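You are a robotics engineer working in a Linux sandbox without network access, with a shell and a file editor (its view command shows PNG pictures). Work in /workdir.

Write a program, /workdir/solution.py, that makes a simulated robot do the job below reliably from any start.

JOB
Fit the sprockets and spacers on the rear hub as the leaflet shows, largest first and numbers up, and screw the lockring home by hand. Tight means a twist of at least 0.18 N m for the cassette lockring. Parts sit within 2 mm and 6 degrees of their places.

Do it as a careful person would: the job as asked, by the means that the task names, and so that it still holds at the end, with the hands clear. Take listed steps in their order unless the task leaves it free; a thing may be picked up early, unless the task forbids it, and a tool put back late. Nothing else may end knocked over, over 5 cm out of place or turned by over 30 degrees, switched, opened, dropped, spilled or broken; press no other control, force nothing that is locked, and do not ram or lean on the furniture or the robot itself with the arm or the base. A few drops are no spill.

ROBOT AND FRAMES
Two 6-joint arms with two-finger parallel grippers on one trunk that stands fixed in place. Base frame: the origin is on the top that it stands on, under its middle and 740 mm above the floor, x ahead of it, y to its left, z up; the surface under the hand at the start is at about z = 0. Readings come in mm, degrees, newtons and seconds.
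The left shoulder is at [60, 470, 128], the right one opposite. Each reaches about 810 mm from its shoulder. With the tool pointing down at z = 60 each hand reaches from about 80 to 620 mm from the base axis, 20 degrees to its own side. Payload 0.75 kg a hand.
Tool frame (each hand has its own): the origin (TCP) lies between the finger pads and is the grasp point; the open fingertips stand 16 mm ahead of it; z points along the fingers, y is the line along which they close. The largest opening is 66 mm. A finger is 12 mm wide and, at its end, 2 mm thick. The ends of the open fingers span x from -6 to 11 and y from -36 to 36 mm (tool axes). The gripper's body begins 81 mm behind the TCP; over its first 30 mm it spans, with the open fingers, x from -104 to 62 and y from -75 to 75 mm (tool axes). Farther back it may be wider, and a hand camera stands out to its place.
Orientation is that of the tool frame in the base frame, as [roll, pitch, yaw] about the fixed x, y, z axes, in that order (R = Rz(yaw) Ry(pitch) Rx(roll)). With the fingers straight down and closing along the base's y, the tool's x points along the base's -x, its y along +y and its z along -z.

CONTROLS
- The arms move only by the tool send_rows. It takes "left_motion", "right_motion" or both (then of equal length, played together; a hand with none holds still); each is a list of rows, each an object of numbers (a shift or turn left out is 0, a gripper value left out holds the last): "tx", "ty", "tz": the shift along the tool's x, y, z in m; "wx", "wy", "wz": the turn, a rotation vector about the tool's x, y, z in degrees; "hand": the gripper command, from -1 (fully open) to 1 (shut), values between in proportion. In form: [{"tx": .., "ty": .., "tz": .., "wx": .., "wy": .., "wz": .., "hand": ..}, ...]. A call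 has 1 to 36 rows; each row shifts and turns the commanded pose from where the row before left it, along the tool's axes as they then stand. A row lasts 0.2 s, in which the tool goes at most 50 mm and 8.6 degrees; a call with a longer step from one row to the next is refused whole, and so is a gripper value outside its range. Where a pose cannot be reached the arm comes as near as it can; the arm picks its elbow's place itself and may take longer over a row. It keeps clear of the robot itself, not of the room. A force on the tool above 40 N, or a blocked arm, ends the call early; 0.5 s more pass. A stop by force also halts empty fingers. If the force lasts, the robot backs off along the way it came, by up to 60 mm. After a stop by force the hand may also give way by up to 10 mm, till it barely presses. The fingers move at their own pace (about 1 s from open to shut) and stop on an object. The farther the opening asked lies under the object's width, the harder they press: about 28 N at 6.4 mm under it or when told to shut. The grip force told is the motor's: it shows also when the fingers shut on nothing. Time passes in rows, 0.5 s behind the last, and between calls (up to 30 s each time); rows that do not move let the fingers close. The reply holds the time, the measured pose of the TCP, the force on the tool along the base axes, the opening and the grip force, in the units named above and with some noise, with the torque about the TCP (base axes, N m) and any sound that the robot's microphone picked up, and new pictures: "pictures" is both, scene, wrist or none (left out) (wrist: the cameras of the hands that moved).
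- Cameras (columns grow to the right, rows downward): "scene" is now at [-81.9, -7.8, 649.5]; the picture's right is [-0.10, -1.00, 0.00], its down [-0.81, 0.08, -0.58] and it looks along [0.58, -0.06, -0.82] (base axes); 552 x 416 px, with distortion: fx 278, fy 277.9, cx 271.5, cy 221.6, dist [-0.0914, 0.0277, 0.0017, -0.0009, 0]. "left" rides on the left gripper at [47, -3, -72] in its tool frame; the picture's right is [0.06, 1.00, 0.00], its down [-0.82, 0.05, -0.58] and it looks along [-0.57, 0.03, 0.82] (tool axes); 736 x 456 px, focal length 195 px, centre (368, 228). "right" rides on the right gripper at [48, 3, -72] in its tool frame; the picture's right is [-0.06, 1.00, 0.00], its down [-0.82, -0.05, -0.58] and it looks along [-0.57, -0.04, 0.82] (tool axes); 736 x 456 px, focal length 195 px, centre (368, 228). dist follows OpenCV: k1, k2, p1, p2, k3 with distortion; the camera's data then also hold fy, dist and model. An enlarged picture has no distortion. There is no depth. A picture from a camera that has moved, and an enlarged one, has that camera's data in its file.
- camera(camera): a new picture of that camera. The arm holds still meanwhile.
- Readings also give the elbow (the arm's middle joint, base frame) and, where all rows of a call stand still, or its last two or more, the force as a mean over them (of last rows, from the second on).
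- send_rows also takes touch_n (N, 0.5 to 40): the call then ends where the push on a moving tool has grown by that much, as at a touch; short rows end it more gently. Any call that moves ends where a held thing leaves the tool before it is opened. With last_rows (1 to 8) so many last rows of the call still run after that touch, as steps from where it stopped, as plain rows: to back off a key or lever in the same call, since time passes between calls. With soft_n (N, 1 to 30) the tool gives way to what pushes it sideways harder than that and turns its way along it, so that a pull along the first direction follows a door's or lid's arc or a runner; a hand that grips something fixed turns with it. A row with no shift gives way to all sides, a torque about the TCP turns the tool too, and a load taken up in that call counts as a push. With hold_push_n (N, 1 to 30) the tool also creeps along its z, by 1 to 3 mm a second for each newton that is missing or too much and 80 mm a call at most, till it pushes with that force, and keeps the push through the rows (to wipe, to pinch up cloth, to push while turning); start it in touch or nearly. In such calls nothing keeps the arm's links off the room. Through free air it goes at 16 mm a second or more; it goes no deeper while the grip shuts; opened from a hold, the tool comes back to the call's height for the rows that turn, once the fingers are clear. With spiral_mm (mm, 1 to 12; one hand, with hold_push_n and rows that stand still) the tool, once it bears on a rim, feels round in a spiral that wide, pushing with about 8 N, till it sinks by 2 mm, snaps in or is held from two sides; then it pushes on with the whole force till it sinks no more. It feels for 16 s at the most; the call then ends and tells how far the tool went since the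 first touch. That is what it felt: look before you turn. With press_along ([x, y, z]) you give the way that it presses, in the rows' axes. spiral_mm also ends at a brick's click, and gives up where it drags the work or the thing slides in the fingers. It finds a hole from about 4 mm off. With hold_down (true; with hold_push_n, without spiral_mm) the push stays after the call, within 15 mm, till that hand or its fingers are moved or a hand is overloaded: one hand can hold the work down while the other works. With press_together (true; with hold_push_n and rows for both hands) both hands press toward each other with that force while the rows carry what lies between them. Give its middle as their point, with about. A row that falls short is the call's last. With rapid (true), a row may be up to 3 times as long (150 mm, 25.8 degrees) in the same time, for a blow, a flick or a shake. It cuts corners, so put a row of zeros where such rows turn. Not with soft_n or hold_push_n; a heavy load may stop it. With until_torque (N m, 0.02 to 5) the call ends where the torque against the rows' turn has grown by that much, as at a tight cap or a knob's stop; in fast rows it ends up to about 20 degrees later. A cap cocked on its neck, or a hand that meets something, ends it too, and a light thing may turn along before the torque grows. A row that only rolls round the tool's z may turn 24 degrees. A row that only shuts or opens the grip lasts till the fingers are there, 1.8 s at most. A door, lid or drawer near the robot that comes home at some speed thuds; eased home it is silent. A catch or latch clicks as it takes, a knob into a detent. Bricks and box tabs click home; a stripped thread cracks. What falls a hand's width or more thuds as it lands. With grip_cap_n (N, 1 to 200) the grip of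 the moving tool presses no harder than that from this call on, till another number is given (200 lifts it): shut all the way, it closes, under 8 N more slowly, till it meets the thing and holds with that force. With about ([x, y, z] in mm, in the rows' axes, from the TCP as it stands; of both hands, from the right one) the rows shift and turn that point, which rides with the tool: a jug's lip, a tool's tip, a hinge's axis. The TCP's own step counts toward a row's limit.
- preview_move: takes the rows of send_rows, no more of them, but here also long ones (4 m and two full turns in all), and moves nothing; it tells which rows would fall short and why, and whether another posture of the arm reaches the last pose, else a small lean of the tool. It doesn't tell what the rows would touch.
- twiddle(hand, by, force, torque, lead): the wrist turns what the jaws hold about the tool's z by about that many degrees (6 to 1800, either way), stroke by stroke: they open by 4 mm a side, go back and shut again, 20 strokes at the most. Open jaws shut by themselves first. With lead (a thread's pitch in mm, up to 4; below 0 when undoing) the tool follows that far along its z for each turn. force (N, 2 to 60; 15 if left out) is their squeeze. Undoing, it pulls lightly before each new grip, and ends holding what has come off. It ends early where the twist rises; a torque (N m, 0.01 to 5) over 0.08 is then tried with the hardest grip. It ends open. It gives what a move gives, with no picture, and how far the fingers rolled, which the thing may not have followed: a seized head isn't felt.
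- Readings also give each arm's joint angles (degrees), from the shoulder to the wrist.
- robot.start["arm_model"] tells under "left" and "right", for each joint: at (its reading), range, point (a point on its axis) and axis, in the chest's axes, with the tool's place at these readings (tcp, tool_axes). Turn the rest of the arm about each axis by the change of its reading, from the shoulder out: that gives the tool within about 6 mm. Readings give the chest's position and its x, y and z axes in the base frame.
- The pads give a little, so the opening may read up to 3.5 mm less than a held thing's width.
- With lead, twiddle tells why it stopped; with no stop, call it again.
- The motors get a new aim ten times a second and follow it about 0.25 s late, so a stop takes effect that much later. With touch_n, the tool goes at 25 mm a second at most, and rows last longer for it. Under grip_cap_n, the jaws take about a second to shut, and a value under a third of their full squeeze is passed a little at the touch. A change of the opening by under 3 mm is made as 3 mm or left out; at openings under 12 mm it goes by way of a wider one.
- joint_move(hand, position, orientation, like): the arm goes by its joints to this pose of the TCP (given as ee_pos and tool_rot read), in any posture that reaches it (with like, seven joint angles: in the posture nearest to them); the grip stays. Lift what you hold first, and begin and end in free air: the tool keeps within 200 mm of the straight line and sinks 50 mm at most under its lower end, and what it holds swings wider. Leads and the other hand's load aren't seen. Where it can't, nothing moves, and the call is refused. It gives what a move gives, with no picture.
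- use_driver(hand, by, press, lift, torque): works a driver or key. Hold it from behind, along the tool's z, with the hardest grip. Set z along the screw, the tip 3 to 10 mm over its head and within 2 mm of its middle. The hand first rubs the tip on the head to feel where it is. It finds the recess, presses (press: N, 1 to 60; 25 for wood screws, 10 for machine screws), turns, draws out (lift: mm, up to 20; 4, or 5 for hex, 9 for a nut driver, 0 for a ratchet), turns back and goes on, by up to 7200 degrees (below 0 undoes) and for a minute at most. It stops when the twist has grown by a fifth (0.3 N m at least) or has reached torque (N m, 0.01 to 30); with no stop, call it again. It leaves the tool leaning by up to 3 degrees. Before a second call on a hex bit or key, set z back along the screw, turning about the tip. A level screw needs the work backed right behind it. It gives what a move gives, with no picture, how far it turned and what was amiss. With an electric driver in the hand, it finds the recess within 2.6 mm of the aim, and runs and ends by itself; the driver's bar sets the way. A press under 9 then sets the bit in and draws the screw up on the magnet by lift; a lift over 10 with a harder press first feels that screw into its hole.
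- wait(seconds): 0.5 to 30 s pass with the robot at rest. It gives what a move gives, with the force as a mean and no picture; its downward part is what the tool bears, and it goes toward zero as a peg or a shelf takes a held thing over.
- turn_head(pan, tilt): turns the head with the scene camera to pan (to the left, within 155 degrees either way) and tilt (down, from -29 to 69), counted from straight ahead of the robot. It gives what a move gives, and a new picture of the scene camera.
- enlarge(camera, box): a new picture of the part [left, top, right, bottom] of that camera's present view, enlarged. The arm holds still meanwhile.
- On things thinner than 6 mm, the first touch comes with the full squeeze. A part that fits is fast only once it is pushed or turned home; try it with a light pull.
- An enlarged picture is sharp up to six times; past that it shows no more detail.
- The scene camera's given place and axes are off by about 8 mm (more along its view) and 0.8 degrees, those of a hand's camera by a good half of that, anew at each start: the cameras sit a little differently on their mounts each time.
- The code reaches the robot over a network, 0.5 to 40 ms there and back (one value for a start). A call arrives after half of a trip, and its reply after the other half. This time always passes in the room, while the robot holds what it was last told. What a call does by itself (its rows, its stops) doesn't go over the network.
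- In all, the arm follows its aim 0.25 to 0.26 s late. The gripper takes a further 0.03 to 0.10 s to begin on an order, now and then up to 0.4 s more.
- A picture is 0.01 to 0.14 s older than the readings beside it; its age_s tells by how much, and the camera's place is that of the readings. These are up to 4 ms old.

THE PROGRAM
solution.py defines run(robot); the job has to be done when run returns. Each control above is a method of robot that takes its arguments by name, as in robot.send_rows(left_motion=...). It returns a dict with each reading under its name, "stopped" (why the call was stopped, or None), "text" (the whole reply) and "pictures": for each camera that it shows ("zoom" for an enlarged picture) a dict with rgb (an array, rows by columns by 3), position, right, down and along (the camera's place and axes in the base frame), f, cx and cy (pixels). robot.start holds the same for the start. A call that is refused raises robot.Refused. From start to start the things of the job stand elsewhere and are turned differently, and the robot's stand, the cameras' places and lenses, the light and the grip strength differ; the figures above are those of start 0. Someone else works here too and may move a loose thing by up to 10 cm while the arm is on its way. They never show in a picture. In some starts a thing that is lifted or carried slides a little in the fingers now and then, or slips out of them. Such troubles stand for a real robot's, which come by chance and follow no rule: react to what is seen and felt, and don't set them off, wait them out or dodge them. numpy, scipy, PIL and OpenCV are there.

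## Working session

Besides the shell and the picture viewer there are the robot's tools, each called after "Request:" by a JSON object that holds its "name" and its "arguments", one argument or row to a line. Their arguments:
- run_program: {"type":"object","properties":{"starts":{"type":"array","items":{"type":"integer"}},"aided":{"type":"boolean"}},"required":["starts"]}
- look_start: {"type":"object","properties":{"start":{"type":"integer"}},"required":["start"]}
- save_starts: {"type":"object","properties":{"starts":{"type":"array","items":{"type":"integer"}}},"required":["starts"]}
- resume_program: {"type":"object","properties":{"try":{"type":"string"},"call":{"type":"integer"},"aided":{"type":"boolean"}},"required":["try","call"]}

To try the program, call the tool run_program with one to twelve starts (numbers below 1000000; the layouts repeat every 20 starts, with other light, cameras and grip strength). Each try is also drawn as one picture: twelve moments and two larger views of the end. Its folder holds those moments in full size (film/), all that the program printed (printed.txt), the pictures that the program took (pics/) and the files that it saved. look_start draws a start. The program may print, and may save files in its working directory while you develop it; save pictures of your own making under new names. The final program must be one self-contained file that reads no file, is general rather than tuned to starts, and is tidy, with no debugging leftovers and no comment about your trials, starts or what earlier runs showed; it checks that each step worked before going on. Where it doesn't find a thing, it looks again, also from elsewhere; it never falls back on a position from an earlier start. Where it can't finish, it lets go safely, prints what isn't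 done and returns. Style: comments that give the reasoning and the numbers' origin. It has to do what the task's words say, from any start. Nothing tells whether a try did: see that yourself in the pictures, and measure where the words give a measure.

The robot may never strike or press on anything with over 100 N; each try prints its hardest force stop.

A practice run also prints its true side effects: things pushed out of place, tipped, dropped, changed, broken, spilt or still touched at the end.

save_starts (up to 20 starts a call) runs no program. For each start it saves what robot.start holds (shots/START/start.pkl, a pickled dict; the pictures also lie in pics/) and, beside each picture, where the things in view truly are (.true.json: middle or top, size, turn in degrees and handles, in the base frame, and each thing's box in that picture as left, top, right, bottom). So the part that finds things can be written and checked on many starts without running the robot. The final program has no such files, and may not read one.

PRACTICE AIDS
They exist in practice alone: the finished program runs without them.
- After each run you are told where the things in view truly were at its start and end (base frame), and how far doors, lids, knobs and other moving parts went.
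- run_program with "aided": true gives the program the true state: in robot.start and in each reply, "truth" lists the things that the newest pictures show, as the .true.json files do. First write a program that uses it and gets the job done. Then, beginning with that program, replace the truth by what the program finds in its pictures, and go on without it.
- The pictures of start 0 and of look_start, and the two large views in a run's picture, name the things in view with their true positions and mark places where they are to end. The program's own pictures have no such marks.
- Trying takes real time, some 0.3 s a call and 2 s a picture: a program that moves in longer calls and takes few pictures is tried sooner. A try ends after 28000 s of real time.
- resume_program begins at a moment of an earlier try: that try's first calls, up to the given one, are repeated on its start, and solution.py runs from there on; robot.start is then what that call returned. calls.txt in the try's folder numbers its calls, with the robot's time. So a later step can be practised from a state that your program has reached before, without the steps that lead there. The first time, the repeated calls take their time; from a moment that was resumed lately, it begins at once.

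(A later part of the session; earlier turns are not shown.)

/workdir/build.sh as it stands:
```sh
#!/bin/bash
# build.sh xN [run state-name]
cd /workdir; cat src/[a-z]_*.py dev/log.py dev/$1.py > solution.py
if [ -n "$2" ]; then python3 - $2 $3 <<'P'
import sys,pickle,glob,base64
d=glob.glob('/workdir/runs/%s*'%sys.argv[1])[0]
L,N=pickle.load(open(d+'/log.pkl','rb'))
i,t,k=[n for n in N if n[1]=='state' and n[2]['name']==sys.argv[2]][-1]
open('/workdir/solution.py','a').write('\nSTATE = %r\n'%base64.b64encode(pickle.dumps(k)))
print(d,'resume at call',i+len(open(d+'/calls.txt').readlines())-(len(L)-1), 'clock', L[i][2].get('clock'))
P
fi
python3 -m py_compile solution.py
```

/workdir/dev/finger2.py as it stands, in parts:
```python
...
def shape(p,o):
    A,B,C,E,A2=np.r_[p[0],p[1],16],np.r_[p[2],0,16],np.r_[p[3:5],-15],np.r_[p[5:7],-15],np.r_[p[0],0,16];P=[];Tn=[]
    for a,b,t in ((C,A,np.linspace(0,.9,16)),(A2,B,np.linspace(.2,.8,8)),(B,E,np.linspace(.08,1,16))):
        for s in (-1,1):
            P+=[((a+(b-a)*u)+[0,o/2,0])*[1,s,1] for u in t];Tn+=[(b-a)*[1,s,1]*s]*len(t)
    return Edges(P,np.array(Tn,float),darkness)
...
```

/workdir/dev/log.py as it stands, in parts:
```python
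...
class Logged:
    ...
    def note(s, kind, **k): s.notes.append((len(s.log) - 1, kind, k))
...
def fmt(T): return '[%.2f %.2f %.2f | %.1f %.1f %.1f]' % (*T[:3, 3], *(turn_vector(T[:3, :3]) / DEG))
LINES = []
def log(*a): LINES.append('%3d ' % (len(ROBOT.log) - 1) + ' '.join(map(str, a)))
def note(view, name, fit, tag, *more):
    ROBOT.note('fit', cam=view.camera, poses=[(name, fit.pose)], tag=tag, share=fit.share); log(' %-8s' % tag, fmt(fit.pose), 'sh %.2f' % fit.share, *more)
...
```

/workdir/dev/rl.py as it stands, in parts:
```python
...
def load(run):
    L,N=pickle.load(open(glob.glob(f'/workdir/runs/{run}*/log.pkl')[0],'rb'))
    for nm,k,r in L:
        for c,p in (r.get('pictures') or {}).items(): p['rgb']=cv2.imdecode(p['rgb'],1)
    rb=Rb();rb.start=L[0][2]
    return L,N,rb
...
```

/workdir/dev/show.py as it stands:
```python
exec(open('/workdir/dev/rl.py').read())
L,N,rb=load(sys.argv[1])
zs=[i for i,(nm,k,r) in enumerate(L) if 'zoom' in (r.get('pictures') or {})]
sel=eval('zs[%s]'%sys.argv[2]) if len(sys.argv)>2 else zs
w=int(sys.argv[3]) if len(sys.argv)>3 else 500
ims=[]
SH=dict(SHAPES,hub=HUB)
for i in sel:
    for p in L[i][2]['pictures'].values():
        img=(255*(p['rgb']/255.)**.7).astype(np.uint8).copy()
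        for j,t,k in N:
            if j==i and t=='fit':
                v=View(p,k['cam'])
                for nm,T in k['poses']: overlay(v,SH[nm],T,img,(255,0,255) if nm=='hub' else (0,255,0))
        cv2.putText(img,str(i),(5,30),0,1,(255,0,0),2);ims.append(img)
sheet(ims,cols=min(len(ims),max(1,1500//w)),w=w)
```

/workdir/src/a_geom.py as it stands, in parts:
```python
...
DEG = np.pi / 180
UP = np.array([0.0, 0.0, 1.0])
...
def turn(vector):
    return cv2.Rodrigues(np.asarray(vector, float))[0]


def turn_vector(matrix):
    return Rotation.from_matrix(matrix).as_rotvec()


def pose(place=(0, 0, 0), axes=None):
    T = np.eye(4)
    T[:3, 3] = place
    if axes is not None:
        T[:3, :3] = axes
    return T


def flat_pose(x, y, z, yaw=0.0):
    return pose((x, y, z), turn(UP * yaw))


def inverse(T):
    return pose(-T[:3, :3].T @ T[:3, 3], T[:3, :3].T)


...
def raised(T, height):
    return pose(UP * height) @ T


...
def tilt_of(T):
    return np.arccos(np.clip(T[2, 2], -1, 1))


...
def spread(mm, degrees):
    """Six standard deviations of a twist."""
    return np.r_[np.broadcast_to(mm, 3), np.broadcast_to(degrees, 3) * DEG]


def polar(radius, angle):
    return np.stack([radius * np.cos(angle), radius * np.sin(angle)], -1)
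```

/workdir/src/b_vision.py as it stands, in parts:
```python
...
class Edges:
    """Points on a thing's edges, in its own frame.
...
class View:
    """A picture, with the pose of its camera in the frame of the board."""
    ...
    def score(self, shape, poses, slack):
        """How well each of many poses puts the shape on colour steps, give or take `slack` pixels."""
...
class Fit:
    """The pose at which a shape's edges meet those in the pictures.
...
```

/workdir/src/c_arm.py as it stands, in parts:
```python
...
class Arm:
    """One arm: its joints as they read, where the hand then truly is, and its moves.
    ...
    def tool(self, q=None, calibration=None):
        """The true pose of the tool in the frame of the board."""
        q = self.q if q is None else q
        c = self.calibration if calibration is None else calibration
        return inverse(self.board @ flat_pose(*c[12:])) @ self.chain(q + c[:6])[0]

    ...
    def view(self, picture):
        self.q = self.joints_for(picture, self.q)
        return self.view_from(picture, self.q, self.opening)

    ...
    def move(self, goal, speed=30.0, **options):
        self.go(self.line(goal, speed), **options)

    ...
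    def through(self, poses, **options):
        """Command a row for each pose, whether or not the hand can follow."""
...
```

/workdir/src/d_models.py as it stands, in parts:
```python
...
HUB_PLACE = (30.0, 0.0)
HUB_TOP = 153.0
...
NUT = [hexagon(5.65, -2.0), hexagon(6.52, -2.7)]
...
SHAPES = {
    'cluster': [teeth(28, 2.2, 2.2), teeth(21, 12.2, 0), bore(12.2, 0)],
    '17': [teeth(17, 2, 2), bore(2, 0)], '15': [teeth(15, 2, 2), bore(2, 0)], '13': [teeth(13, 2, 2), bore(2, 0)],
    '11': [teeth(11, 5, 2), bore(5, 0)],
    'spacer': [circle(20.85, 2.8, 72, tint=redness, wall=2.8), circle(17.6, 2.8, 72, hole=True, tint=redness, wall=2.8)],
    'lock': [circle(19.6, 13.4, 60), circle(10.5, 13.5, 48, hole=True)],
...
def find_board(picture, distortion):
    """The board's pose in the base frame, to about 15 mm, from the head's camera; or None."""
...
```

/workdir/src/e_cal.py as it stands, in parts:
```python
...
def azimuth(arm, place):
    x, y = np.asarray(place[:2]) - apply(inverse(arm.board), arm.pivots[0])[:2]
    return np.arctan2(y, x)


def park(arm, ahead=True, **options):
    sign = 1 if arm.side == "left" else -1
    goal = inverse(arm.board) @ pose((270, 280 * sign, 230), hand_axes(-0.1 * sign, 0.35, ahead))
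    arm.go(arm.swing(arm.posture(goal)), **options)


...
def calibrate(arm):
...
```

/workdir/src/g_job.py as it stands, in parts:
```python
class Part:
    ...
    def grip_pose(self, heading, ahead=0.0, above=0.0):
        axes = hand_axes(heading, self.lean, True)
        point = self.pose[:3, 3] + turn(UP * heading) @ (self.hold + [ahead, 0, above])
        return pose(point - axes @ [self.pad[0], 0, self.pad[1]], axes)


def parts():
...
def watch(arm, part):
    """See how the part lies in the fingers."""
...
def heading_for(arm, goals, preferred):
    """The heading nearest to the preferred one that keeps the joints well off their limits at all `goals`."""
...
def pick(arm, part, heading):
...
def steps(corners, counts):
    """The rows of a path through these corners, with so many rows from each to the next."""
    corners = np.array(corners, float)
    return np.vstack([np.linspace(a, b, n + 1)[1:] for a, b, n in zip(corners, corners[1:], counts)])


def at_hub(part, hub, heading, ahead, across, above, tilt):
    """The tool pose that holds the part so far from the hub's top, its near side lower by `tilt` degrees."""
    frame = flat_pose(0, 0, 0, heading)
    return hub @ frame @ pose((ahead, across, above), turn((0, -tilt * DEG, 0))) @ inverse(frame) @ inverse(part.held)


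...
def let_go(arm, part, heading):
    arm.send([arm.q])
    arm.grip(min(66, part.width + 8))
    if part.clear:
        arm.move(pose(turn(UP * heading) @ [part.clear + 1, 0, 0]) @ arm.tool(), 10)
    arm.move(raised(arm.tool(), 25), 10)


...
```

```bash
cd /workdir; for r in 031_start11 031_start2; do echo $r; grep -v '  lift' runs/$r/lines.txt | sed -n 2,60p | cut -c1-175 ; done; tail -32 runs/031_start7/lines.txt | head -18 | cut -c1-175
```

```text
031_start11
 20  hub      [29.65 0.01 153.01 | 0.0 -0.0 0.1] sh 0.43
 24  located  [45.29 175.02 48.84 | 0.0 -0.1 0.0] sh 0.74
 31  held     [44.47 175.28 48.66 | 0.1 -0.3 -1.0] sh 0.71 moved [-0.71  0.21  0.72  0.03 -0.27 -1.08] 27.4
 31    tip corner [ 8.41 28.11  8.91]
 34  held     [41.20 177.45 174.06 | 0.1 -0.2 -1.2] sh 0.72 moved [ 0.06 -0.1  -0.22 -0.18 -0.22  0.14] 27.4
 35 -- t4
 37  held     [29.36 -0.27 160.46 | -1.2 -3.6 0.2] sh 0.70 moved [ 0.08 -0.01  0.    0.06 -0.04  0.02] 27.3
 38   down   [-0.46 0.57 -0.43 | -0.1 -4.5 0.1] [0.67 0.67 2.1 ]
 39   slide  [-0.28 0.55 -0.52 | -0.1 -4.4 0.1] [-6.51  5.47  0.5 ]
 40   level  [0.14 0.03 0.23 | -0.3 -0.7 0.2] [ 4.82 -3.86  3.9 ]
 41   push   [0.18 0.64 -4.92 | -0.1 -0.3 0.2] [-0.76 -0.04 -1.2 ]
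 42  held     [29.95 0.20 148.59 | -1.0 -0.5 0.3] sh 0.66 moved [ 0.04 -0.27  0.62 -0.95 -0.27  0.1 ] 27.4
 42   end    [0.18 0.31 -4.41 | -0.7 -0.9 0.3] [-0.76 -0.04 -1.2 ]
 44 -- rub
 47  held     [29.78 0.20 158.63 | -0.0 -0.3 0.1] sh 0.69 moved [ 0.06 -0.04 -0.12 -0.06 -0.24  0.09] 27.4
 48   down   [0.33 -0.14 0.63 | 0.1 -0.3 -0.0] [ 0.89 -0.9  10.4 ]
 49   spiral [0.92 -1.19 0.52 | -0.1 -0.5 -0.0] [-4.51  2.78  0.2 ]
 50   push   [1.45 -1.40 0.58 | -0.5 -0.9 -0.1] [ 1.02 -1.84  9.7 ]
 51  held     [29.79 -1.72 154.10 | -0.7 0.3 -0.2] sh 0.66 moved [-0.17  0.06  0.31  0.1   0.82 -0.08] 27.4
 51   end    [0.90 -1.48 1.10 | -0.8 -0.0 -0.2] [ 1.02 -1.84  9.7 ]
 53 -- spiral
 57  held     [29.16 0.03 157.78 | -0.2 -0.0 0.0] sh 0.66 moved [-0.01 -0.02 -0.06 -0.07  0.03  0.02] 27.4
 58   down   [1.07 0.30 1.31 | -0.0 -0.1 -0.0] [ 0.09 -1.3   1.6 ]
 59   spiral [1.55 0.24 -7.10 | -0.2 -0.3 -0.3] [ 1.2  -1.97  2.5 ]
 59 stopped in row 2 (left hand): it sank and bears again, or is held from two sides; the commanded pose is now the measured one ['stopped in row 2 (left hand): it sank and be
 60  held     [30.02 -0.25 146.56 | 0.9 3.9 -0.5] sh 0.73 moved [-0.81  0.32  0.65  1.18  4.07 -0.16] 27.6
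 60   end    [0.45 -0.07 -6.44 | -0.9 3.9 -0.5] [ 1.2  -1.97  2.5 ]
 62 -- t9s
 64  held     [26.43 0.07 163.86 | -3.8 -7.9 0.1] sh 0.76 moved [ 0.01  0.02  0.1   0.03 -0.13 -0.01] 27.6
 65   down   [-1.16 0.59 -0.00 | -0.2 -9.7 -0.2] [ 1.2 -1.3  8.5]
 66   slide  [-1.08 0.52 -0.00 | -0.2 -9.6 -0.2] [-4.82  3.19 -1.4 ]
 67   level  [-0.54 0.58 0.58 | -0.3 -0.9 -0.1] [-6.92  4.04 -1.1 ]
 68   push   [0.29 0.58 -6.18 | -0.2 -0.6 -0.1] [-0.04  0.98 -2.8 ]
 69  held     [30.19 0.19 147.62 | -2.0 -2.0 -0.0] sh 0.74 moved [ 0.29 -0.38  0.51 -1.64 -1.57  0.07] 27.4
 69   end    [0.41 0.41 -5.38 | -0.9 -2.7 -0.0] [-0.04  0.98 -2.8 ]
 71 -- t4
 73  held     [27.85 -0.02 161.73 | -1.6 -3.9 -0.1] sh 0.78 moved [ 0.11 -0.01 -0.16  0.07 -0.1   0.11] 27.4
 74   down   [-0.22 0.26 -0.09 | -0.3 -4.4 -0.0] [ 1.03 -0.72  4.8 ]
 75   slide  [-0.23 0.27 -0.37 | -0.3 -4.1 0.0] [-4.86  4.62  0.7 ]
 76   level  [1.19 -0.16 -5.68 | 0.0 -0.1 0.2] [ 6.03 -4.49  0.1 ]
 77   push   [0.36 0.33 -5.49 | -0.4 -0.1 0.3] [-0.8   1.16 -4.1 ]
 78  held     [30.12 0.11 147.75 | -0.6 -0.3 0.3] sh 0.72 moved [-0.01 -0.04  0.2  -0.36 -0.38 -0.07] 27.4
 78   end    [0.38 0.30 -5.25 | -0.4 -0.5 0.3] [-0.8   1.16 -4.1 ]
 80 -- rub
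 82  held     [29.38 -0.61 159.34 | -0.4 -0.0 0.0] sh 0.73 moved [ 0.01 -0.   -0.07 -0.04 -0.04  0.03] 27.4
 83   down   [0.60 -0.87 0.63 | -0.1 -0.3 0.0] [ 0.98 -1.75  8.9 ]
 84   spiral [0.85 -1.09 0.66 | -0.1 -0.3 0.7] [-3.71  1.62 -1.  ]
 85   push   [1.02 -1.10 0.62 | -0.3 -0.9 0.1] [ 0.04 -1.21  8.8 ]
 86  held     [29.92 -1.40 153.90 | -0.5 0.2 0.1] sh 0.73 moved [-0.14  0.01  0.25  0.15  0.82  0.02] 27.4
 86   end    [0.87 -1.14 0.90 | -0.5 -0.0 0.1] [ 0.04 -1.21  8.8 ]
 88 -- spiral
 90  held     [28.87 -0.14 157.54 | 0.3 -0.1 -0.1] sh 0.73 moved [ 0.01 -0.01  0.    0.02 -0.02  0.  ] 27.4
 91   down   [0.27 0.14 0.93 | -0.2 -0.0 0.2] [ 5.   -3.99  2.3 ]
 92   spiral [1.38 0.92 -5.79 | -0.5 -1.4 0.6] [-8.39  7.22  6.6 ]
 92 None []
 93  held     [31.19 0.44 146.78 | -0.2 -0.6 0.8] sh 0.70 moved [-0.08  0.2  -0.49  0.84  0.35  0.22] 27.4
 93   end    [1.19 1.07 -6.22 | 0.1 -0.6 0.8] [-8.39  7.22  6.6 ]
 95  held     [30.74 0.33 152.69 | 0.7 0.4 -0.0] sh 0.76 moved [-0.02 -0.02 -0.02  0.07 -0.04  0.02] 27.4
 97  held     [25.98 -4.01 155.44 | 0.5 -1.6 -0.6] sh 0.69 moved [ 0.31 -0.35  0.81 -2.03 -1.67  0.06] 27.4
031_start2
 20  hub      [30.08 -0.18 153.00 | -0.0 -0.0 -0.3] sh 0.43
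 24  located  [45.35 175.06 48.71 | 0.0 0.1 -0.0] sh 0.76
 28  held     [45.68 175.43 48.80 | -0.6 0.1 0.9] sh 0.71 moved [ 0.69  0.43  0.72 -0.54  0.04  0.91] 27.8
 28    tip corner [ 7.65 28.53  7.21]
 31  held     [45.98 176.65 175.09 | -0.2 0.3 0.9] sh 0.68 moved [-0.07 -0.07 -0.16 -0.08  0.07  0.01] 27.8
 32 -- t4
 34  held     [29.02 -0.18 156.29 | -0.8 -3.4 -0.3] sh 0.68 moved [ 0.03  0.   -0.01  0.11 -0.01 -0.04] 27.8
 35   down   [-1.22 -0.15 0.84 | -0.3 -4.5 -0.2] [ 0.92 -1.89  1.8 ]
 36   slide  [-0.80 -0.05 0.85 | -0.4 -4.3 -0.2] [-4.83  5.44 -3.9 ]
 37   level  [-0.03 -0.20 1.07 | -0.6 -0.6 -0.2] [ 5.76 -4.06  4.7 ]
 38   push   [0.01 -0.23 1.08 | -0.4 -0.7 -0.3] [-1.75  1.54  5.1 ]
 39  held     [29.80 -0.25 153.93 | -0.7 -0.3 -0.3] sh 0.67 moved [-0.    0.03  0.08 -0.02  0.1  -0.05] 27.8
 39   end    [-0.23 -0.18 0.93 | -0.5 -0.6 -0.3] [-1.75  1.54  5.1 ]
 41 -- rub
 45  held     [29.99 0.15 157.25 | -0.1 0.1 -0.1] sh 0.65 moved [-0.   -0.   -0.08 -0.1  -0.03 -0.02] 27.8
 46   down   [-0.05 -0.31 0.98 | -0.2 -0.1 -0.2] [ 0.66 -0.26 10.  ]
 47   spiral [0.82 0.07 -4.70 | 0.5 0.1 0.2] [-0.41  0.7  -0.4 ]
 48   push   [0.98 0.08 -5.64 | -0.0 -0.1 0.3] [ 5.87 -5.32  5.  ]
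 49  held     [30.83 -0.47 147.47 | 0.0 0.2 0.2] sh 0.68 moved [-0.11 -0.02  0.08  0.05  0.29 -0.1 ] 27.8
 49   end    [0.80 0.02 -5.53 | -0.1 0.2 0.2] [ 5.87 -5.32  5.  ]
 51 -- spiral
 55  held     [29.79 -0.34 157.61 | -0.1 -0.2 -0.0] sh 0.66 moved [ 0.    0.03 -0.01 -0.03 -0.18  0.03] 27.8
 56   down   [1.04 1.29 2.87 | -0.2 -0.1 0.3] [ 0.22 -0.01 -0.1 ]
 57   spiral [6.17 2.26 -5.50 | -0.2 -1.0 -0.1] [-0.84  0.18 -0.2 ]
 57 stopped in row 2 (left hand): it sank and bears again, or is held from two sides; the commanded pose is now the measured one ['stopped in row 2 (left hand): it sank and be
 58  held     [33.70 -0.19 152.67 | -0.8 18.3 -0.9] sh 0.92 moved [-2.68  0.26  5.21 -0.14 19.08 -0.7 ] 28.1
 58   end    [3.33 1.41 -0.33 | -7.9 16.5 -0.9] [-0.84  0.18 -0.2 ]
 60 -- t9s
 62  held     [27.66 1.58 161.35 | -3.3 -8.5 -0.2] sh 0.79 moved [ 0.14 -0.11 -0.15 -0.29 -0.41  0.06] 28.1
 63   down   [-2.42 -0.05 0.53 | -0.2 -9.5 0.1] [-0.1  0.5  2.2]
 64   slide  [-0.70 -0.47 0.29 | -0.1 -9.5 0.3] [-0.41 -2.35  5.7 ]
 65   level  [0.29 -0.58 1.09 | -0.7 -0.7 -0.0] [-5.56  5.89 -2.2 ]
 66   push   [1.26 -0.23 -1.35 | -0.4 -0.9 0.1] [ 1.94 -2.76  5.4 ]
 67  held     [30.94 -1.02 151.73 | -0.7 -1.1 0.1] sh 0.86 moved [ 0.11 -0.02  0.09 -0.07 -0.58  0.01] 28.1
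 67   end    [1.12 -0.44 -1.27 | -0.2 -1.3 0.1] [ 1.94 -2.76  5.4 ]
 69 -- t4
 71  held     [27.64 0.10 160.15 | -1.5 -3.7 0.1] sh 0.82 moved [ 0.03  0.02 -0.13 -0.09 -0.18  0.03] 28.1
 72   down   [-0.70 -0.66 0.95 | -0.4 -4.6 -0.1] [-1.14  1.14  2.8 ]
 73   slide  [-0.49 -1.03 1.13 | -0.2 -4.5 -0.2] [-2.35  2.69 -1.9 ]
 74   level  [0.91 -1.35 1.18 | -0.7 -0.9 -0.2] [ 5.2  -5.28  3.7 ]
 75   push   [1.04 -1.53 1.16 | -0.5 -0.8 -0.3] [-1.86  0.29  3.8 ]
 76  held     [30.30 -2.19 154.12 | -0.7 -0.2 -0.3] sh 0.86 moved [ 0.04 -0.04  0.1   0.15  0.23  0.05] 28.1
 76   end    [0.99 -1.77 1.12 | -0.5 -0.5 -0.3] [-1.86  0.29  3.8 ]
 78 -- rub
 82  held     [29.53 0.10 158.57 | -0.0 -0.1 -0.2] sh 0.89 moved [ 0.    0.   -0.04 -0.01 -0.13  0.06] 28.1
 83   down   [0.29 0.26 1.08 | -0.3 -0.4 0.0] [-0.41 -0.83  2.8 ]
 84   spiral [0.82 -0.47 -1.12 | -0.2 -0.3 0.3] [-4.86  4.23 -1.2 ]
 85   push   [0.80 -0.49 -1.19 | -0.4 -0.7 -0.3] [ 2.3  -4.35  6.  ]
 86  held     [30.80 -1.13 151.43 | -0.9 -1.1 -0.2] sh 0.84 moved [ 0.18 -0.07 -0.11 -0.25 -0.63  0.04] 28.1
 86   end    [1.03 -0.59 -1.57 | -0.4 -1.3 -0.2] [ 2.3  -4.35  6.  ]
 88 -- spiral
 90  held     [29.96 -0.38 158.88 | -0.3 0.1 -0.2] sh 0.87 moved [ 0.01  0.01 -0.01 -0.02 -0.03  0.01] 28.1
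 91   down   [-0.79 0.23 1.12 | 0.1 0.2 -0.1] [-0.24 -0.21  1.5 ]
 92   spiral [0.70 -0.08 -1.54 | 0.2 0.0 -1.0] [0.09 0.04 0.4 ]
 92 stopped in row 2 (left hand): it sank and bears again, or is held from two sides; the commanded pose is now the measured one ['stopped in row 2 (left hand): it sank and be
 93  held     [31.06 -1.27 151.68 | -2.0 -3.3 -1.1] sh 0.79 moved [ 0.57 -0.39  0.24 -2.1  -3.3  -0.09] 28.1
 93   end    [1.33 -0.62 -1.32 | -0.5 -3.8 -1.1] [0.09 0.04 0.4 ]
 95 -- t9s
 97  held     [27.08 1.27 158.87 | -2.9 -7.6 0.0] sh 0.75 moved [ 0.03 -0.03 -0.05  0.01  0.03  0.04] 28.1
 47   spiral [0.89 -0.04 -4.44 | 0.1 0.1 0.4] [-2.42  0.8  -1.  ]
 48   push   [0.67 0.11 -7.25 | 0.1 -0.1 -0.0] [ 4.69 -3.77  1.3 ]
 49  held     [29.39 -0.01 146.18 | 0.6 3.1 -0.1] sh 0.66 moved [-0.64  0.22  0.54  0.51  3.22 -0.13] 26.9
 49   end    [0.01 0.05 -6.82 | -1.0 3.0 -0.1] [ 4.69 -3.77  1.3 ]
 50   lift   [0.41 0.58 1.90 | 0.4 0.6 -0.1] [ 3.55 -2.58 -5.7 ]
 51  held     [29.96 0.15 154.65 | 0.7 0.1 0.0] sh 0.66 moved [ 0.05 -0.03 -0.03  0.   -0.21  0.06] 26.9
 52   lift   [2.08 0.65 17.53 | 2.1 -0.4 0.0] [-7.34  5.36 -4.6 ]
 53 -- spiral
 55  held     [29.48 0.04 156.48 | 0.3 0.4 0.1] sh 0.65 moved [ 0.   -0.    0.05  0.06 -0.02 -0.01] 26.9
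 56   down   [0.88 1.39 0.82 | 0.0 -0.2 0.2] [ 9.1  -6.43  1.1 ]
 57   spiral [2.64 1.91 -6.17 | -0.9 -2.3 -1.1] [-6.38  4.3  -4.  ]
 57 stopped in row 2 (left hand): it sank and bears again, or is held from two sides; the commanded pose is now the measured one ['stopped in row 2 (left hand): it sank and be
 58  held     [30.23 1.26 152.16 | -3.5 10.4 -1.7] sh 0.74 moved [-2.11  0.43  5.44 -1.78 11.86 -0.39] 27.4
 58   end    [0.10 1.57 -0.84 | -8.2 7.3 -1.7] [-6.38  4.3  -4.  ]
 59   lift   [-0.73 0.74 6.32 | 0.5 0.5 -0.9] [ 2.42 -1.61 -4.7 ]
 60 -- t9s
 62  held     [29.16 0.56 156.39 | -3.5 -16.2 0.2] sh 0.73 moved [ 1.77 -0.15 -2.82  0.53 -8.66  0.25] 26.9
 62   ~~~~~~~~~~~^^^^^^^^^^^^^^^^^
```

```bash
cd /workdir; cat dev/hubprof.py | head -20; python3 dev/show.py 031_start11 '0:7:2' 736; grep -h -B1 SEATED runs/02[68]*/lines.txt | grep -v '^--' | awk '{print}' | paste - - | sed 's/[][|]//g' | awk '{printf "%.2f,%.2f,%.1f(%s) ", $13-$3,$14-$4,$18-$8,$21}' | fold -w 200
```

```text
exec(open('/workdir/dev/rl.py').read())
def prof(v,T,kind,z):
    r=np.arange(5,8,.05) if kind=='hex' else np.arange(12.5,17.5,.05)
    if kind=='hex':
        a=np.repeat(np.arange(6)*60*DEG,9);t=np.tile(np.linspace(-2.5,2.5,9),6)
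    else: a=np.arange(90)*4*DEG;t=0*a
    P=polar(r[None,:],a[:,None])+polar(t,a+np.pi/2)[:,None];P=np.dstack([P,z+0*P[...,0]])
    c=v.colour(v.project(apply(T,P)));g=np.linalg.norm(np.gradient(c,axis=1),axis=2)
    return r,np.sqrt(g)
if __name__=='__main__':
    L,N,rb=load('013');k=[k for i,t,k in N if t=='fit'][-1];v=View(L[18][2]['pictures']['zoom'],k['cam'])
    for kind,z in(('hex',-2),('c',0)):
        S=[(np.var(prof(v,flat_pose(x,y,153),kind,z)[1].mean(0)),x,y) for x in np.arange(28.5,31,.1) for y in np.arange(-2,1.5,.1)]
        s,x,y=max(S);print(kind,x,y);r,g=prof(v,flat_pose(x,y,153),kind,z);m=g.mean(0)
        print([(round(r[i],2),round(m[i],2)) for i in range(1,len(r)-1) if m[i]>m[i-1] and m[i]>m[i+1]])
0.49,0.09,-0.1(122) 0.38,0.09,0.0(134) 0.37,0.13,0.1(122) -0.08,-0.18,0.0(134) 0.11,0.32,-0.5(137) 0.31,-0.15,-0.0(139) 0.47,0.07,-0.4(142) 0.46,-0.19,-0.1(144) -0.17,-0.22,-0.1(147) -0.12,0.22,-0.2(1
49) 0.68,-0.20,-0.1(122) 0.34,0.26,0.1(134) 0.19,0.18,0.7(137) 0.14,-0.06,0.2(139) 0.21,0.08,0.0(142) 0.25,-0.24,0.1(144) -0.05,0.21,-0.3(147) -0.14,0.26,0.0(149) 0.58,0.52,0.7(122) 0.28,-0.07,-1.1(12
2) -0.32,0.00,0.0(134) 0.17,0.07,1.1(137) 0.17,0.18,-0.1(122) -0.06,-0.30,0.0(134) -0.13,-0.12,0.7(137) 0.04,-0.06,-0.1(139) -0.08,0.24,-0.2(142) 0.41,-0.22,0.1(144) 0.10,0.32,-0.1(147) 0.19,0.20,-0.3
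(149) -0.20,0.21,-0.2(122) -0.19,0.00,-0.2(134) 0.11,-0.10,-0.1(137) 0.03,-0.09,0.0(139) 0.04,-0.09,-0.1(142) -0.05,-0.06,0.0(144) 0.03,0.25,0.2(147) 0.05,0.27,-0.2(149) 0.21,-0.22,0.2(122) 0.23,0.22,
0.0(134) 0.13,0.33,0.7(122) 0.08,-0.24,-0.0(134) 0.20,0.17,0.2(137) 0.22,-0.06,0.0(139) 0.05,0.29,0.0(142) 0.33,0.22,0.0(144) -0.17,-0.31,0.0(147) 0.00,-0.07,0.3(149) 0.70,0.42,1.0(122) 0.35,-0.19,-0.
2(134) 
```

View /tmp/a.png

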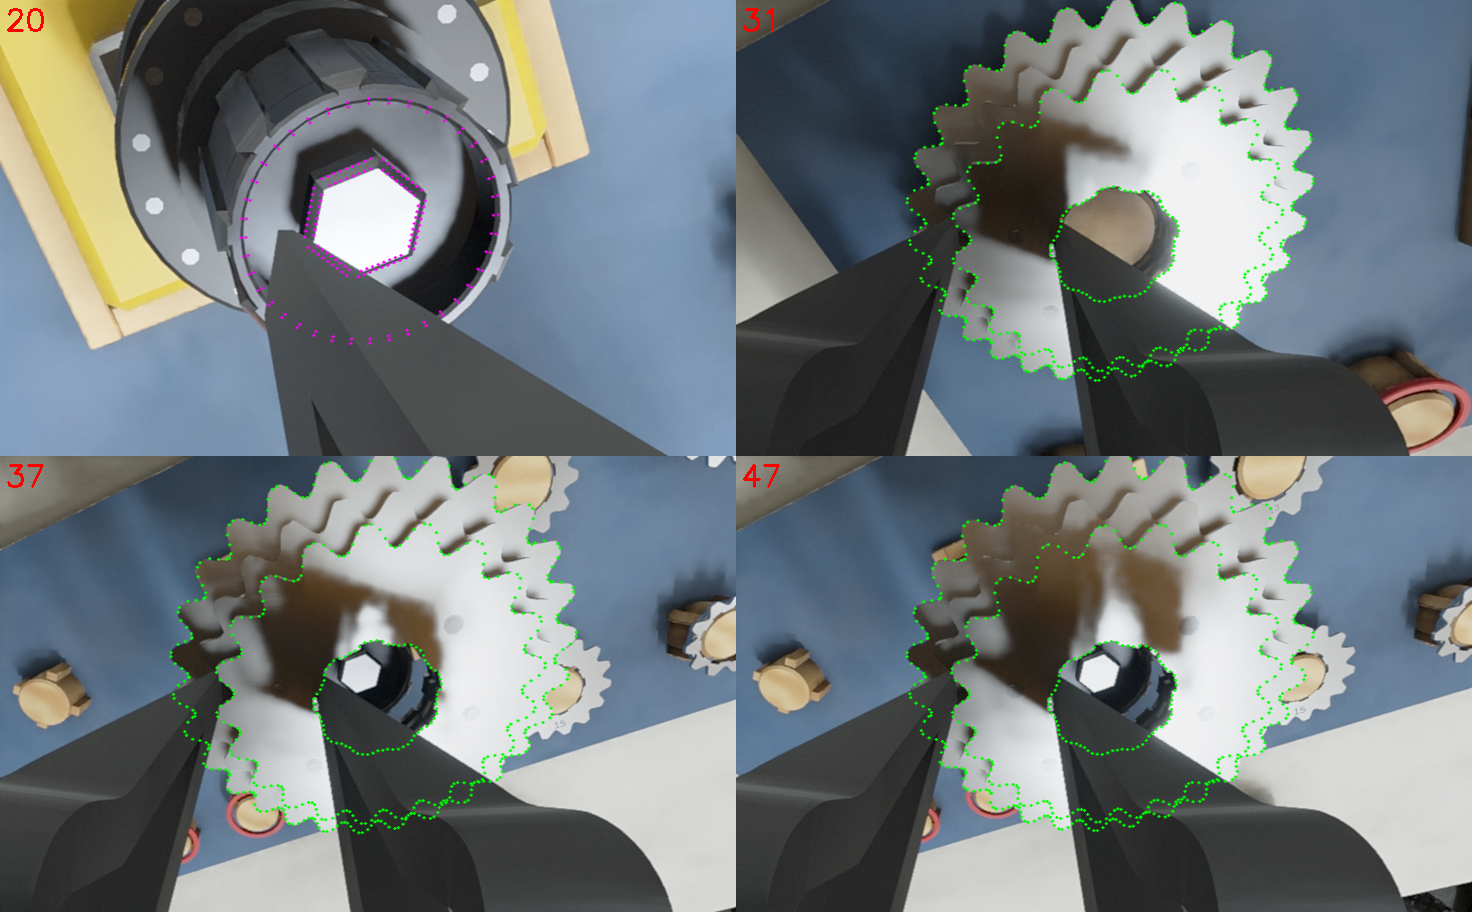

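```bash
cd /workdir; cat > dev/bias.py <<'E'
exec(open('/workdir/dev/rl.py').read())
from collections import defaultdict
Z=defaultdict(list); V=[]
for d in sorted(sum([glob.glob(f'/workdir/runs/{r}*') for r in sys.argv[1:]],[])):
    L,N=pickle.load(open(d+'/log.pkl','rb'))
    for i,t,k in N:
        if t=='fit' and k['tag']=='located':
            nm,T=k['poses'][0]; Z[nm].append(T[2,3])
            if nm=='cluster':
                p=dict(L[i][2]['pictures']['zoom']); p['rgb']=cv2.imdecode(p['rgb'],1); V.append((View(p,k['cam']),T))
for n,z in Z.items(): print(n,len(z),'%.2f +- %.2f'%(np.mean(z),np.std(z)))
def sc(e,s,dz=0): return Edges(e.points*[s,s,1]+[0,0,dz],e.along,e.tint,e.wall)
for j,e in enumerate(SHAPES['cluster']):
    R=np.array([Fit([(v,[e])],T,spread((3,3,5),(.01,.01,5)),(.7,.4,.4)).pose[:3,3] for v,T in V]); print(j,R.mean(0),R.std(0))
print(V[0][0].camera[:3,3])
E
python3 dev/bias.py 026 028 031
```

```text
cluster 15 48.55 +- 0.37
spacer 21 48.28 +- 0.40
17 9 48.52 +- 0.24
15 5 48.19 +- 0.31
13 5 48.38 +- 0.26
11 5 48.23 +- 0.30
lock 5 30.27 +- 0.21
0 [ 45.16 174.95  48.58] [0.29 0.18 0.38]
1 [ 45.14 174.95  48.39] [0.29 0.19 0.38]
2 [ 44.87 174.83  47.72] [0.34 0.19 0.38]
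[ 87.34 197.41 165.82]
```

```bash
cd /workdir; cat > dev/x15.py <<'E'
def experiment(robot):
    _, board = find_board(robot.start['pictures']['scene'], robot.start['pictures']['scene']['dist'])
    arms = {side: Arm(robot, side) for side in ("right", "left")}
    for arm in arms.values():
        arm.board = board
        park(arm, False)
    rng = np.random.default_rng(int(abs(robot.start['left_ee_pos'][0]) * 10))
    for idx, n in ((6, 22), (0, 36)):
        part = parts()[idx]; arm = arms[part.side]; calibrate(arm); park(arm)
        hub = flat_pose(*HUB_PLACE, HUB_TOP); sign = 1 if arm.side == 'left' else -1
        def over_hub(heading):
            part.held = inverse(part.grip_pose(heading)) @ flat_pose(*part.pose[:3, 3])
            return [at_hub(part, hub, heading, 0, 0, above, tilt) for above, tilt in ((-7, 0), (24, 9))]
        heading = heading_for(arm, lambda h: [part.grip_pose(h, 0, a) for a in (0, 130)] + over_hub(h), azimuth(arm, HUB_PLACE) + sign * 36 * DEG)
        pick(arm, part, heading); arm.move(raised(arm.tool(), 105)); watch(arm, part)
        arm.move(at_hub(part, hub, heading, 0, 0, 24, 0))
        try: trials(arm, part, hub, heading, n, rng, idx == 6)
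        except Trouble as e: log('TROUBLE', e)
        if idx == 6: let_go(arm, part, heading); arm.move(raised(arm.tool(), 25)); park(arm)

def trials(arm, part, hub, heading, n, rng, stay):
    F = flat_pose(0, 0, 0, heading)
    def at(*p): return at_hub(part, hub, heading, *p)
    def where(): return inverse(hub @ F) @ arm.tool() @ part.held @ F
    def go(tag, corners, counts):
        arm.through([at(*p) for p in steps(corners, counts)]); log('  %-6s' % tag, fmt(where()), arm.force @ F[:3, :3])
    res = ''
    for trial in range(n + 8 * stay):
        t, f, d, w, v = rng.choice([5, 7, 9]), rng.choice([0.8, 2.0, 3.2]), rng.choice([-2.5, -5]), rng.choice([0, 1.5]), rng.choice([0, 1.0])
        log('--', part.name, t, f, d, w, v)
        arm.move(at(-2.8, 0, 8, t), 10); view = watch(arm, part)
        steps_ = np.arange(-2.4, 2.5, .3); poses = np.array([flat_pose(x, y, 0) @ hub for x in steps_ for y in steps_])
        fit = Fit([(view, NUT)], poses[view.score(NUT, poses, 1.0).argmax()], spread((.5, .5, .1), (.01, .01, 1)), (.4, .3)); note(view, 'hub', fit, 'hub')
        if fit.share > .35: hub = flat_pose(*fit.pose[:2, 3], HUB_TOP)
        go('slide', [(-2.8, 0, 8, t), (-2.8, 0, d, t), (-2.8 + (f + 2.8) / 3, w, d, t), (-2.8 + (f + 2.8) * 2 / 3, -w, d, t), (f, w / 2, d, t), (f, 0, d, t)], [6, 3, 3, 3, 1])
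        go('level', [(f, 0, d, t), (f, v, d, t * 2 / 3), (f, -v, d, t / 3), (f, 0, d, 0)], [3, 3, 3])
        z1 = where()[2, 3]
        go('push', [(f, 0, d, 0), (0, 0, -5, 0), (-1, 0, -5.5, 0), (0, 1, -5.5, 0), (0, -1, -5.5, 0), (0, 0, -5.5, 0)], [3, 2, 2, 2, 2])
        watch(arm, part); T = where()
        log('RES', part.name, t, f, d, w, v, '%.1f %.1f %.1f' % (z1, T[2, 3], tilt_of(T) / DEG)); res += '+' if T[2, 3] < -1.2 else '.'
        if stay and trial >= n - 1 and T[2, 3] < -1.7: break
        for k in range(4):
            T = arm.tool() @ part.held
            arm.through([pose(T[:3, 3] + UP * (u * 14), turn(turn_vector(T[:3, :3]) * (1 - u * (k % 2))) @ turn(np.r_[polar(2 * DEG * (k > 0), u * 12), 0])) @ inverse(part.held) for u in np.linspace(0, 1, 11)[1:]])
            if where()[2, 3] > 3: break
            log('STUCK'); watch(arm, part)
        else: break
    log(res); print(LINES[-1])
E
./build.sh x15
```

```text
(no output)
```

Request:
{"name": "run_program", "arguments": {
  "starts": [11,7,2,0],
  "aided": true
}}

```text
start 11: the program ran to its end; ended at 1008 s after 468 calls; force stops 0; side effects: cs cluster is still touched; picture: runs/032_start11/film.png
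truly, at the start (base frame, mm): sprocket cluster middle [285.0, 245.0, 54.0], turned -90.0 degrees; spacer ring middle [160.0, 295.0, 50.0], turned -90.0 degrees; seventeen-tooth sprocket middle [300.0, -145.0, 49.0], turned -90.0 degrees; spacer ring middle [160.0, 227.0, 50.0], turned -90.0 degrees; fifteen-tooth sprocket middle [175.0, -45.0, 49.0], turned -90.0 degrees; spacer ring middle [160.0, 159.0, 50.0], turned -90.0 degrees; thirteen-tooth sprocket middle [295.0, -40.0, 49.0], turned -90.0 degrees; collared sprocket middle [175.0, -140.0, 51.0], turned -90.0 degrees; cassette lockring middle [158.0, 70.0, 37.0], turned -90.0 degrees; rear hub middle [270.0, 70.0, 92.0], turned -90.0 degrees; cassette work board middle [240.0, 70.0, 26.0], turned -90.0 degrees; cassette leaflet middle [535.0, 35.0, 133.0], turned -85.0 degrees
truly, at the end (base frame, mm): sprocket cluster middle [270.0, 71.0, 170.0], turned -89.0 degrees; spacer ring middle [160.0, 295.0, 50.0], turned -90.0 degrees; seventeen-tooth sprocket middle [300.0, -145.0, 49.0], turned -90.0 degrees; spacer ring middle [160.0, 227.0, 50.0], turned -90.0 degrees; fifteen-tooth sprocket middle [175.0, -45.0, 49.0], turned -90.0 degrees; spacer ring middle [160.0, 159.0, 50.0], turned -90.0 degrees; thirteen-tooth sprocket middle [271.0, 70.0, 123.0], turned -90.0 degrees; collared sprocket middle [175.0, -140.0, 51.0], turned -90.0 degrees; cassette lockring middle [158.0, 70.0, 37.0], turned -90.0 degrees; rear hub middle [271.0, 69.0, 92.0], turned -90.0 degrees; cassette work board middle [240.0, 70.0, 26.0], turned -90.0 degrees; cassette leaflet middle [535.0, 35.0, 133.0], turned -85.0 degrees; spares tin middle [560.0, -415.0, 28.0], turned -96.0 degrees
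182 .++...++++++++++++++++
468 +++++++++..++++..++.++..++..++.+++..
468 DONE

start 7: the program ran to its end; ended at 1045 s after 471 calls; force stops 0; side effects: cs cluster is still touched; picture: runs/032_start7/film.png
truly, at the start (base frame, mm): sprocket cluster middle [285.0, 195.0, 54.0], turned -90.0 degrees; spacer ring middle [160.0, 245.0, 50.0], turned -90.0 degrees; seventeen-tooth sprocket middle [300.0, -195.0, 49.0], turned -90.0 degrees; spacer ring middle [160.0, 177.0, 50.0], turned -90.0 degrees; fifteen-tooth sprocket middle [175.0, -95.0, 49.0], turned -90.0 degrees; spacer ring middle [160.0, 109.0, 50.0], turned -90.0 degrees; thirteen-tooth sprocket middle [295.0, -90.0, 49.0], turned -90.0 degrees; collared sprocket middle [175.0, -190.0, 51.0], turned -90.0 degrees; cassette lockring middle [158.0, 20.0, 37.0], turned -90.0 degrees; rear hub middle [270.0, 20.0, 92.0], turned -90.0 degrees; cassette leaflet middle [531.0, -76.0, 133.0], turned -95.0 degrees; cassette work board middle [240.0, 20.0, 26.0], turned -90.0 degrees
truly, at the end (base frame, mm): sprocket cluster middle [272.0, 19.0, 171.0], turned -90.0 degrees; spacer ring middle [160.0, 245.0, 50.0], turned -90.0 degrees; seventeen-tooth sprocket middle [301.0, -195.0, 49.0], turned -90.0 degrees; spacer ring middle [160.0, 177.0, 50.0], turned -90.0 degrees; fifteen-tooth sprocket middle [175.0, -95.0, 49.0], turned -90.0 degrees; spacer ring middle [160.0, 109.0, 50.0], turned -90.0 degrees; thirteen-tooth sprocket middle [271.0, 19.0, 123.0], turned -90.0 degrees; collared sprocket middle [176.0, -190.0, 51.0], turned -90.0 degrees; cassette lockring middle [158.0, 20.0, 37.0], turned -90.0 degrees; rear hub middle [271.0, 19.0, 92.0], turned -90.0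 degrees; cassette work board middle [240.0, 20.0, 26.0], turned -90.0 degrees; cassette leaflet middle [531.0, -76.0, 133.0], turned -95.0 degrees; spares tin middle [560.0, -465.0, 28.0], turned -96.0 degrees
183 ++.+...++++.++++++.+.+
471 .++...+++++..++++.+...+++.+++++++...
471 DONE

start 2: the program ran to its end; ended at 1000 s after 469 calls; force stops 0; side effects: cs cluster is still touched; picture: runs/032_start2/film.png
truly, at the start (base frame, mm): sprocket cluster middle [285.0, 195.0, 54.0], turned -90.0 degrees; spacer ring middle [160.0, 245.0, 50.0], turned -90.0 degrees; seventeen-tooth sprocket middle [300.0, -195.0, 49.0], turned -90.0 degrees; spacer ring middle [160.0, 177.0, 50.0], turned -90.0 degrees; fifteen-tooth sprocket middle [175.0, -95.0, 49.0], turned -90.0 degrees; spacer ring middle [160.0, 109.0, 50.0], turned -90.0 degrees; thirteen-tooth sprocket middle [295.0, -90.0, 49.0], turned -90.0 degrees; collared sprocket middle [175.0, -190.0, 51.0], turned -90.0 degrees; cassette lockring middle [158.0, 20.0, 37.0], turned -90.0 degrees; rear hub middle [270.0, 20.0, 92.0], turned -90.0 degrees; cassette leaflet middle [515.0, 39.0, 133.0], turned -98.0 degrees; cassette work board middle [240.0, 20.0, 26.0], turned -90.0 degrees
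truly, at the end (base frame, mm): sprocket cluster middle [273.0, 20.0, 167.0], turned -90.0 degrees; spacer ring middle [161.0, 245.0, 50.0], turned -90.0 degrees; seventeen-tooth sprocket middle [301.0, -195.0, 49.0], turned -90.0 degrees; spacer ring middle [161.0, 177.0, 50.0], turned -90.0 degrees; fifteen-tooth sprocket middle [176.0, -95.0, 49.0], turned -90.0 degrees; spacer ring middle [161.0, 109.0, 50.0], turned -90.0 degrees; thirteen-tooth sprocket middle [271.0, 19.0, 123.0], turned -90.0 degrees; collared sprocket middle [176.0, -190.0, 51.0], turned -90.0 degrees; cassette lockring middle [159.0, 20.0, 37.0], turned -90.0 degrees; rear hub middle [272.0, 19.0, 92.0], turned -90.0 degrees; cassette work board middle [241.0, 20.0, 26.0], turned -90.0 degrees; cassette leaflet middle [515.0, 39.0, 133.0], turned -98.0 degrees; spares tin middle [560.0, -465.0, 28.0], turned -96.0 degrees
184 +++++++.+++.++++++.+++
469 ++++++.+++++++++++++++++++++++++++++
469 DONE

start 0: the program ran to its end; ended at 787 s after 372 calls; force stops 0; side effects: cs cluster is still touched; picture: runs/032_start0/film.png
truly, at the start (base frame, mm): sprocket cluster middle [385.0, 195.0, 54.0], turned -90.0 degrees; spacer ring middle [260.0, 245.0, 50.0], turned -90.0 degrees; seventeen-tooth sprocket middle [400.0, -195.0, 49.0], turned -90.0 degrees; spacer ring middle [260.0, 177.0, 50.0], turned -90.0 degrees; fifteen-tooth sprocket middle [275.0, -95.0, 49.0], turned -90.0 degrees; spacer ring middle [260.0, 109.0, 50.0], turned -90.0 degrees; thirteen-tooth sprocket middle [395.0, -90.0, 49.0], turned -90.0 degrees; collared sprocket middle [275.0, -190.0, 51.0], turned -90.0 degrees; cassette lockring middle [258.0, 20.0, 37.0], turned -90.0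 degrees; rear hub middle [370.0, 20.0, 92.0], turned -90.0 degrees; cassette work board middle [340.0, 20.0, 26.0], turned -90.0 degrees; cassette leaflet middle [609.0, 77.0, 133.0], turned -84.0 degrees
truly, at the end (base frame, mm): sprocket cluster middle [355.0, 26.0, 154.0], turned -109.0 degrees; spacer ring middle [260.0, 245.0, 50.0], turned -90.0 degrees; seventeen-tooth sprocket middle [400.0, -195.0, 49.0], turned -90.0 degrees; spacer ring middle [260.0, 177.0, 50.0], turned -90.0 degrees; fifteen-tooth sprocket middle [275.0, -95.0, 49.0], turned -90.0 degrees; spacer ring middle [260.0, 109.0, 50.0], turned -90.0 degrees; thirteen-tooth sprocket middle [371.0, 21.0, 123.0], turned -90.0 degrees; collared sprocket middle [275.0, -190.0, 51.0], turned -90.0 degrees; cassette lockring middle [258.0, 20.0, 37.0], turned -90.0 degrees; rear hub middle [371.0, 21.0, 92.0], turned -90.0 degrees; cassette work board middle [340.0, 20.0, 26.0], turned -90.0 degrees; cassette leaflet middle [609.0, 77.0, 133.0], turned -84.0 degrees
192 .+++.+++++...++++++...+
372 DONE
```

```bash
cd /workdir; cat > dev/res.py <<'E'
import sys,glob,numpy as np
R=[]
for d in sorted(sum([glob.glob(f'/workdir/runs/{r}*') for r in sys.argv[1:]],[])):
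    T=open(d+'/lines.txt').read().split('\n'); print(d[14:],'stuck',sum('STUCK' in l for l in T),[l for l in T if 'TROUBLE' in l])
    R+=[l.split()[2:] for l in T if ' RES ' in l]
for nm in sorted({r[0] for r in R}):
    A=np.array([[float(x) for x in r[1:]] for r in R if r[0]==nm]); ok=A[:,-2]<-1.2
    print(nm,len(A),'%.2f'%ok.mean())
    for j in range(A.shape[1]-3): print('  p%d'%j,' '.join('%g:%.2f(%d)'%(v,ok[A[:,j]==v].mean(),(A[:,j]==v).sum()) for v in np.unique(A[:,j])))
    for a in np.unique(A[:,0]): print('   p0=%g'%a,' '.join('%g:%d/%d'%(v,ok[(A[:,1]==v)&(A[:,0]==a)].sum(),((A[:,1]==v)&(A[:,0]==a)).sum()) for v in np.unique(A[:,1])))
E
python3 dev/res.py 032; tail -40 runs/032_start0/lines.txt | cut -c1-140
```

```text
032_start0 stuck 0 ['372 TROUBLE the left arm was stopped: stopped in row 6 (left hand): the held thing left the tool; the commanded pose is now the measured one']
032_start11 stuck 0 []
032_start2 stuck 0 []
032_start7 stuck 2 []
13 89 0.75
  p0 5:0.71(31) 7:0.87(23) 9:0.71(35)
  p1 0.8:0.73(37) 2:0.82(22) 3.2:0.73(30)
  p2 -5:0.78(41) -2.5:0.73(48)
  p3 0:0.76(55) 1.5:0.74(34)
  p4 0:0.73(48) 1:0.78(41)
   p0=5 0.8:11/16 2:4/7 3.2:7/8
   p0=7 0.8:4/5 2:6/7 3.2:10/11
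   p0=9 0.8:12/16 2:8/8 3.2:5/11
cluster 129 0.68
  p0 5:0.62(37) 7:0.71(51) 9:0.71(41)
  p1 0.8:0.55(40) 2:0.72(43) 3.2:0.76(46)
  p2 -5:0.77(64) -2.5:0.60(65)
  p3 0:0.75(67) 1.5:0.61(62)
  p4 0:0.57(61) 1:0.78(68)
   p0=5 0.8:6/12 2:6/11 3.2:11/14
   p0=7 0.8:10/17 2:12/15 3.2:14/19
   p0=9 0.8:6/11 2:13/17 3.2:10/13
339  hub      [29.81 -0.16 153.00 | -0.0 0.0 -0.0] sh 0.58
340   slide  [-1.25 -0.31 1.22 | -0.0 -7.2 -0.1] [-8.9  6.8 -3.3]
341   level  [1.26 -1.06 1.66 | -0.6 -0.6 0.1] [-7.24  5.7  -4.4 ]
342   push   [1.66 0.05 0.94 | -0.4 -1.1 0.3] [ 2.29 -1.94 -0.6 ]
343  held     [31.43 -0.61 153.79 | -0.7 -0.7 0.3] sh 0.68 moved [-0.07  0.03  0.03  0.03  0.2  -0.02] 27.7
343 RES cluster 7 0.8 -2.5 1.5 0.0 1.7 0.8 1.0
344 -- cluster 5 2.0 -2.5 0.0 1.0
346  held     [27.27 0.03 161.09 | -1.6 -5.1 0.2] sh 0.74 moved [ 0.02 -0.02 -0.06  0.   -0.06  0.  ] 27.7
346  hub      [28.83 0.26 153.00 | -0.0 0.0 0.0] sh 0.45
347   slide  [0.08 -0.11 2.17 | -0.2 -5.4 0.1] [-5.54  4.82 -3.2 ]
348   level  [1.44 -0.32 1.63 | -0.3 -0.2 0.2] [-8.54  6.08 -6.4 ]
349   push   [0.70 0.59 0.13 | -0.4 -0.7 0.3] [-3.26  2.87 -5.6 ]
350  held     [29.78 0.80 153.25 | -0.7 -0.5 0.4] sh 0.71 moved [ 0.03  0.    0.03 -0.08  0.01  0.  ] 27.7
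350 RES cluster 5 2.0 -2.5 0.0 1.0 1.6 0.2 0.8
351 -- cluster 9 3.2 -2.5 0.0 0.0
353  held     [26.22 1.08 161.27 | -3.0 -8.4 -0.1] sh 0.74 moved [-0.   -0.01  0.1   0.08  0.05  0.02] 27.7
353  hub      [29.84 -0.15 153.00 | -0.0 0.0 0.0] sh 0.54
354   slide  [0.17 0.53 1.79 | -0.3 -9.4 -0.3] [-8.71  5.07 -5.5 ]
355   level  [3.55 0.46 2.83 | -0.3 -0.5 0.3] [-8.98  7.31 -5.8 ]
356   push   [-0.58 0.49 0.64 | -0.6 -0.6 0.1] [-0.26  0.12  0.1 ]
357  held     [29.18 0.34 153.77 | -1.0 -0.3 0.1] sh 0.74 moved [-0.04 -0.   -0.07 -0.11  0.11 -0.02] 27.7
357 RES cluster 9 3.2 -2.5 0.0 0.0 2.8 0.8 1.0
358 -- cluster 5 3.2 -5.0 1.5 1.0
360  held     [27.78 2.14 160.40 | -1.8 -4.8 0.1] sh 0.73 moved [ 0.   -0.02  0.   -0.01  0.01  0.  ] 27.7
360  hub      [29.63 -0.23 153.00 | -0.0 0.0 0.0] sh 0.57
361   slide  [0.32 0.50 0.29 | -0.4 -5.3 -0.4] [-6.37  5.05 -0.9 ]
362   level  [0.58 0.27 -0.78 | -0.1 -0.2 -0.5] [-11.12   7.07  -5.3 ]
363   push   [-0.34 0.19 -5.41 | 0.0 -0.1 0.1] [ 9.63 -6.76  2.3 ]
364  held     [29.64 0.30 148.04 | -0.1 -0.1 0.1] sh 0.73 moved [-0.    0.02  0.09  0.01  0.08  0.  ] 27.7
364 RES cluster 5 3.2 -5.0 1.5 1.0 -0.8 -5.0 0.1
365 -- cluster 9 2.0 -2.5 1.5 1.0
367  held     [28.38 1.32 157.71 | -1.2 -10.9 0.4] sh 0.69 moved [ 0.72  0.36 -3.83  1.96 -2.42  0.11] 27.4
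367  hub      [29.05 0.26 153.00 | -0.0 0.0 -0.0] sh 0.51
368   slide  [-0.29 -0.99 2.26 | -0.4 -9.4 -0.4] [-7.57  4.84 -5.2 ]
369   level  [1.70 -0.75 2.43 | -0.6 -0.7 -0.1] [-8.76  5.79 -5.2 ]
370   push   [0.64 -0.38 0.83 | -0.6 -0.7 -0.1] [ 4.98 -3.85  3.  ]
371  held     [29.65 -0.33 153.76 | -1.0 -0.5 -0.1] sh 0.64 moved [-0.04 -0.03 -0.05 -0.15  0.02  0.01] 27.7
371 RES cluster 9 2.0 -2.5 1.5 1.0 2.4 0.8 1.1
372 TROUBLE the left arm was stopped: stopped in row 6 (left hand): the held thing left the tool; the commanded pose is now the measured one
372 DONE
```

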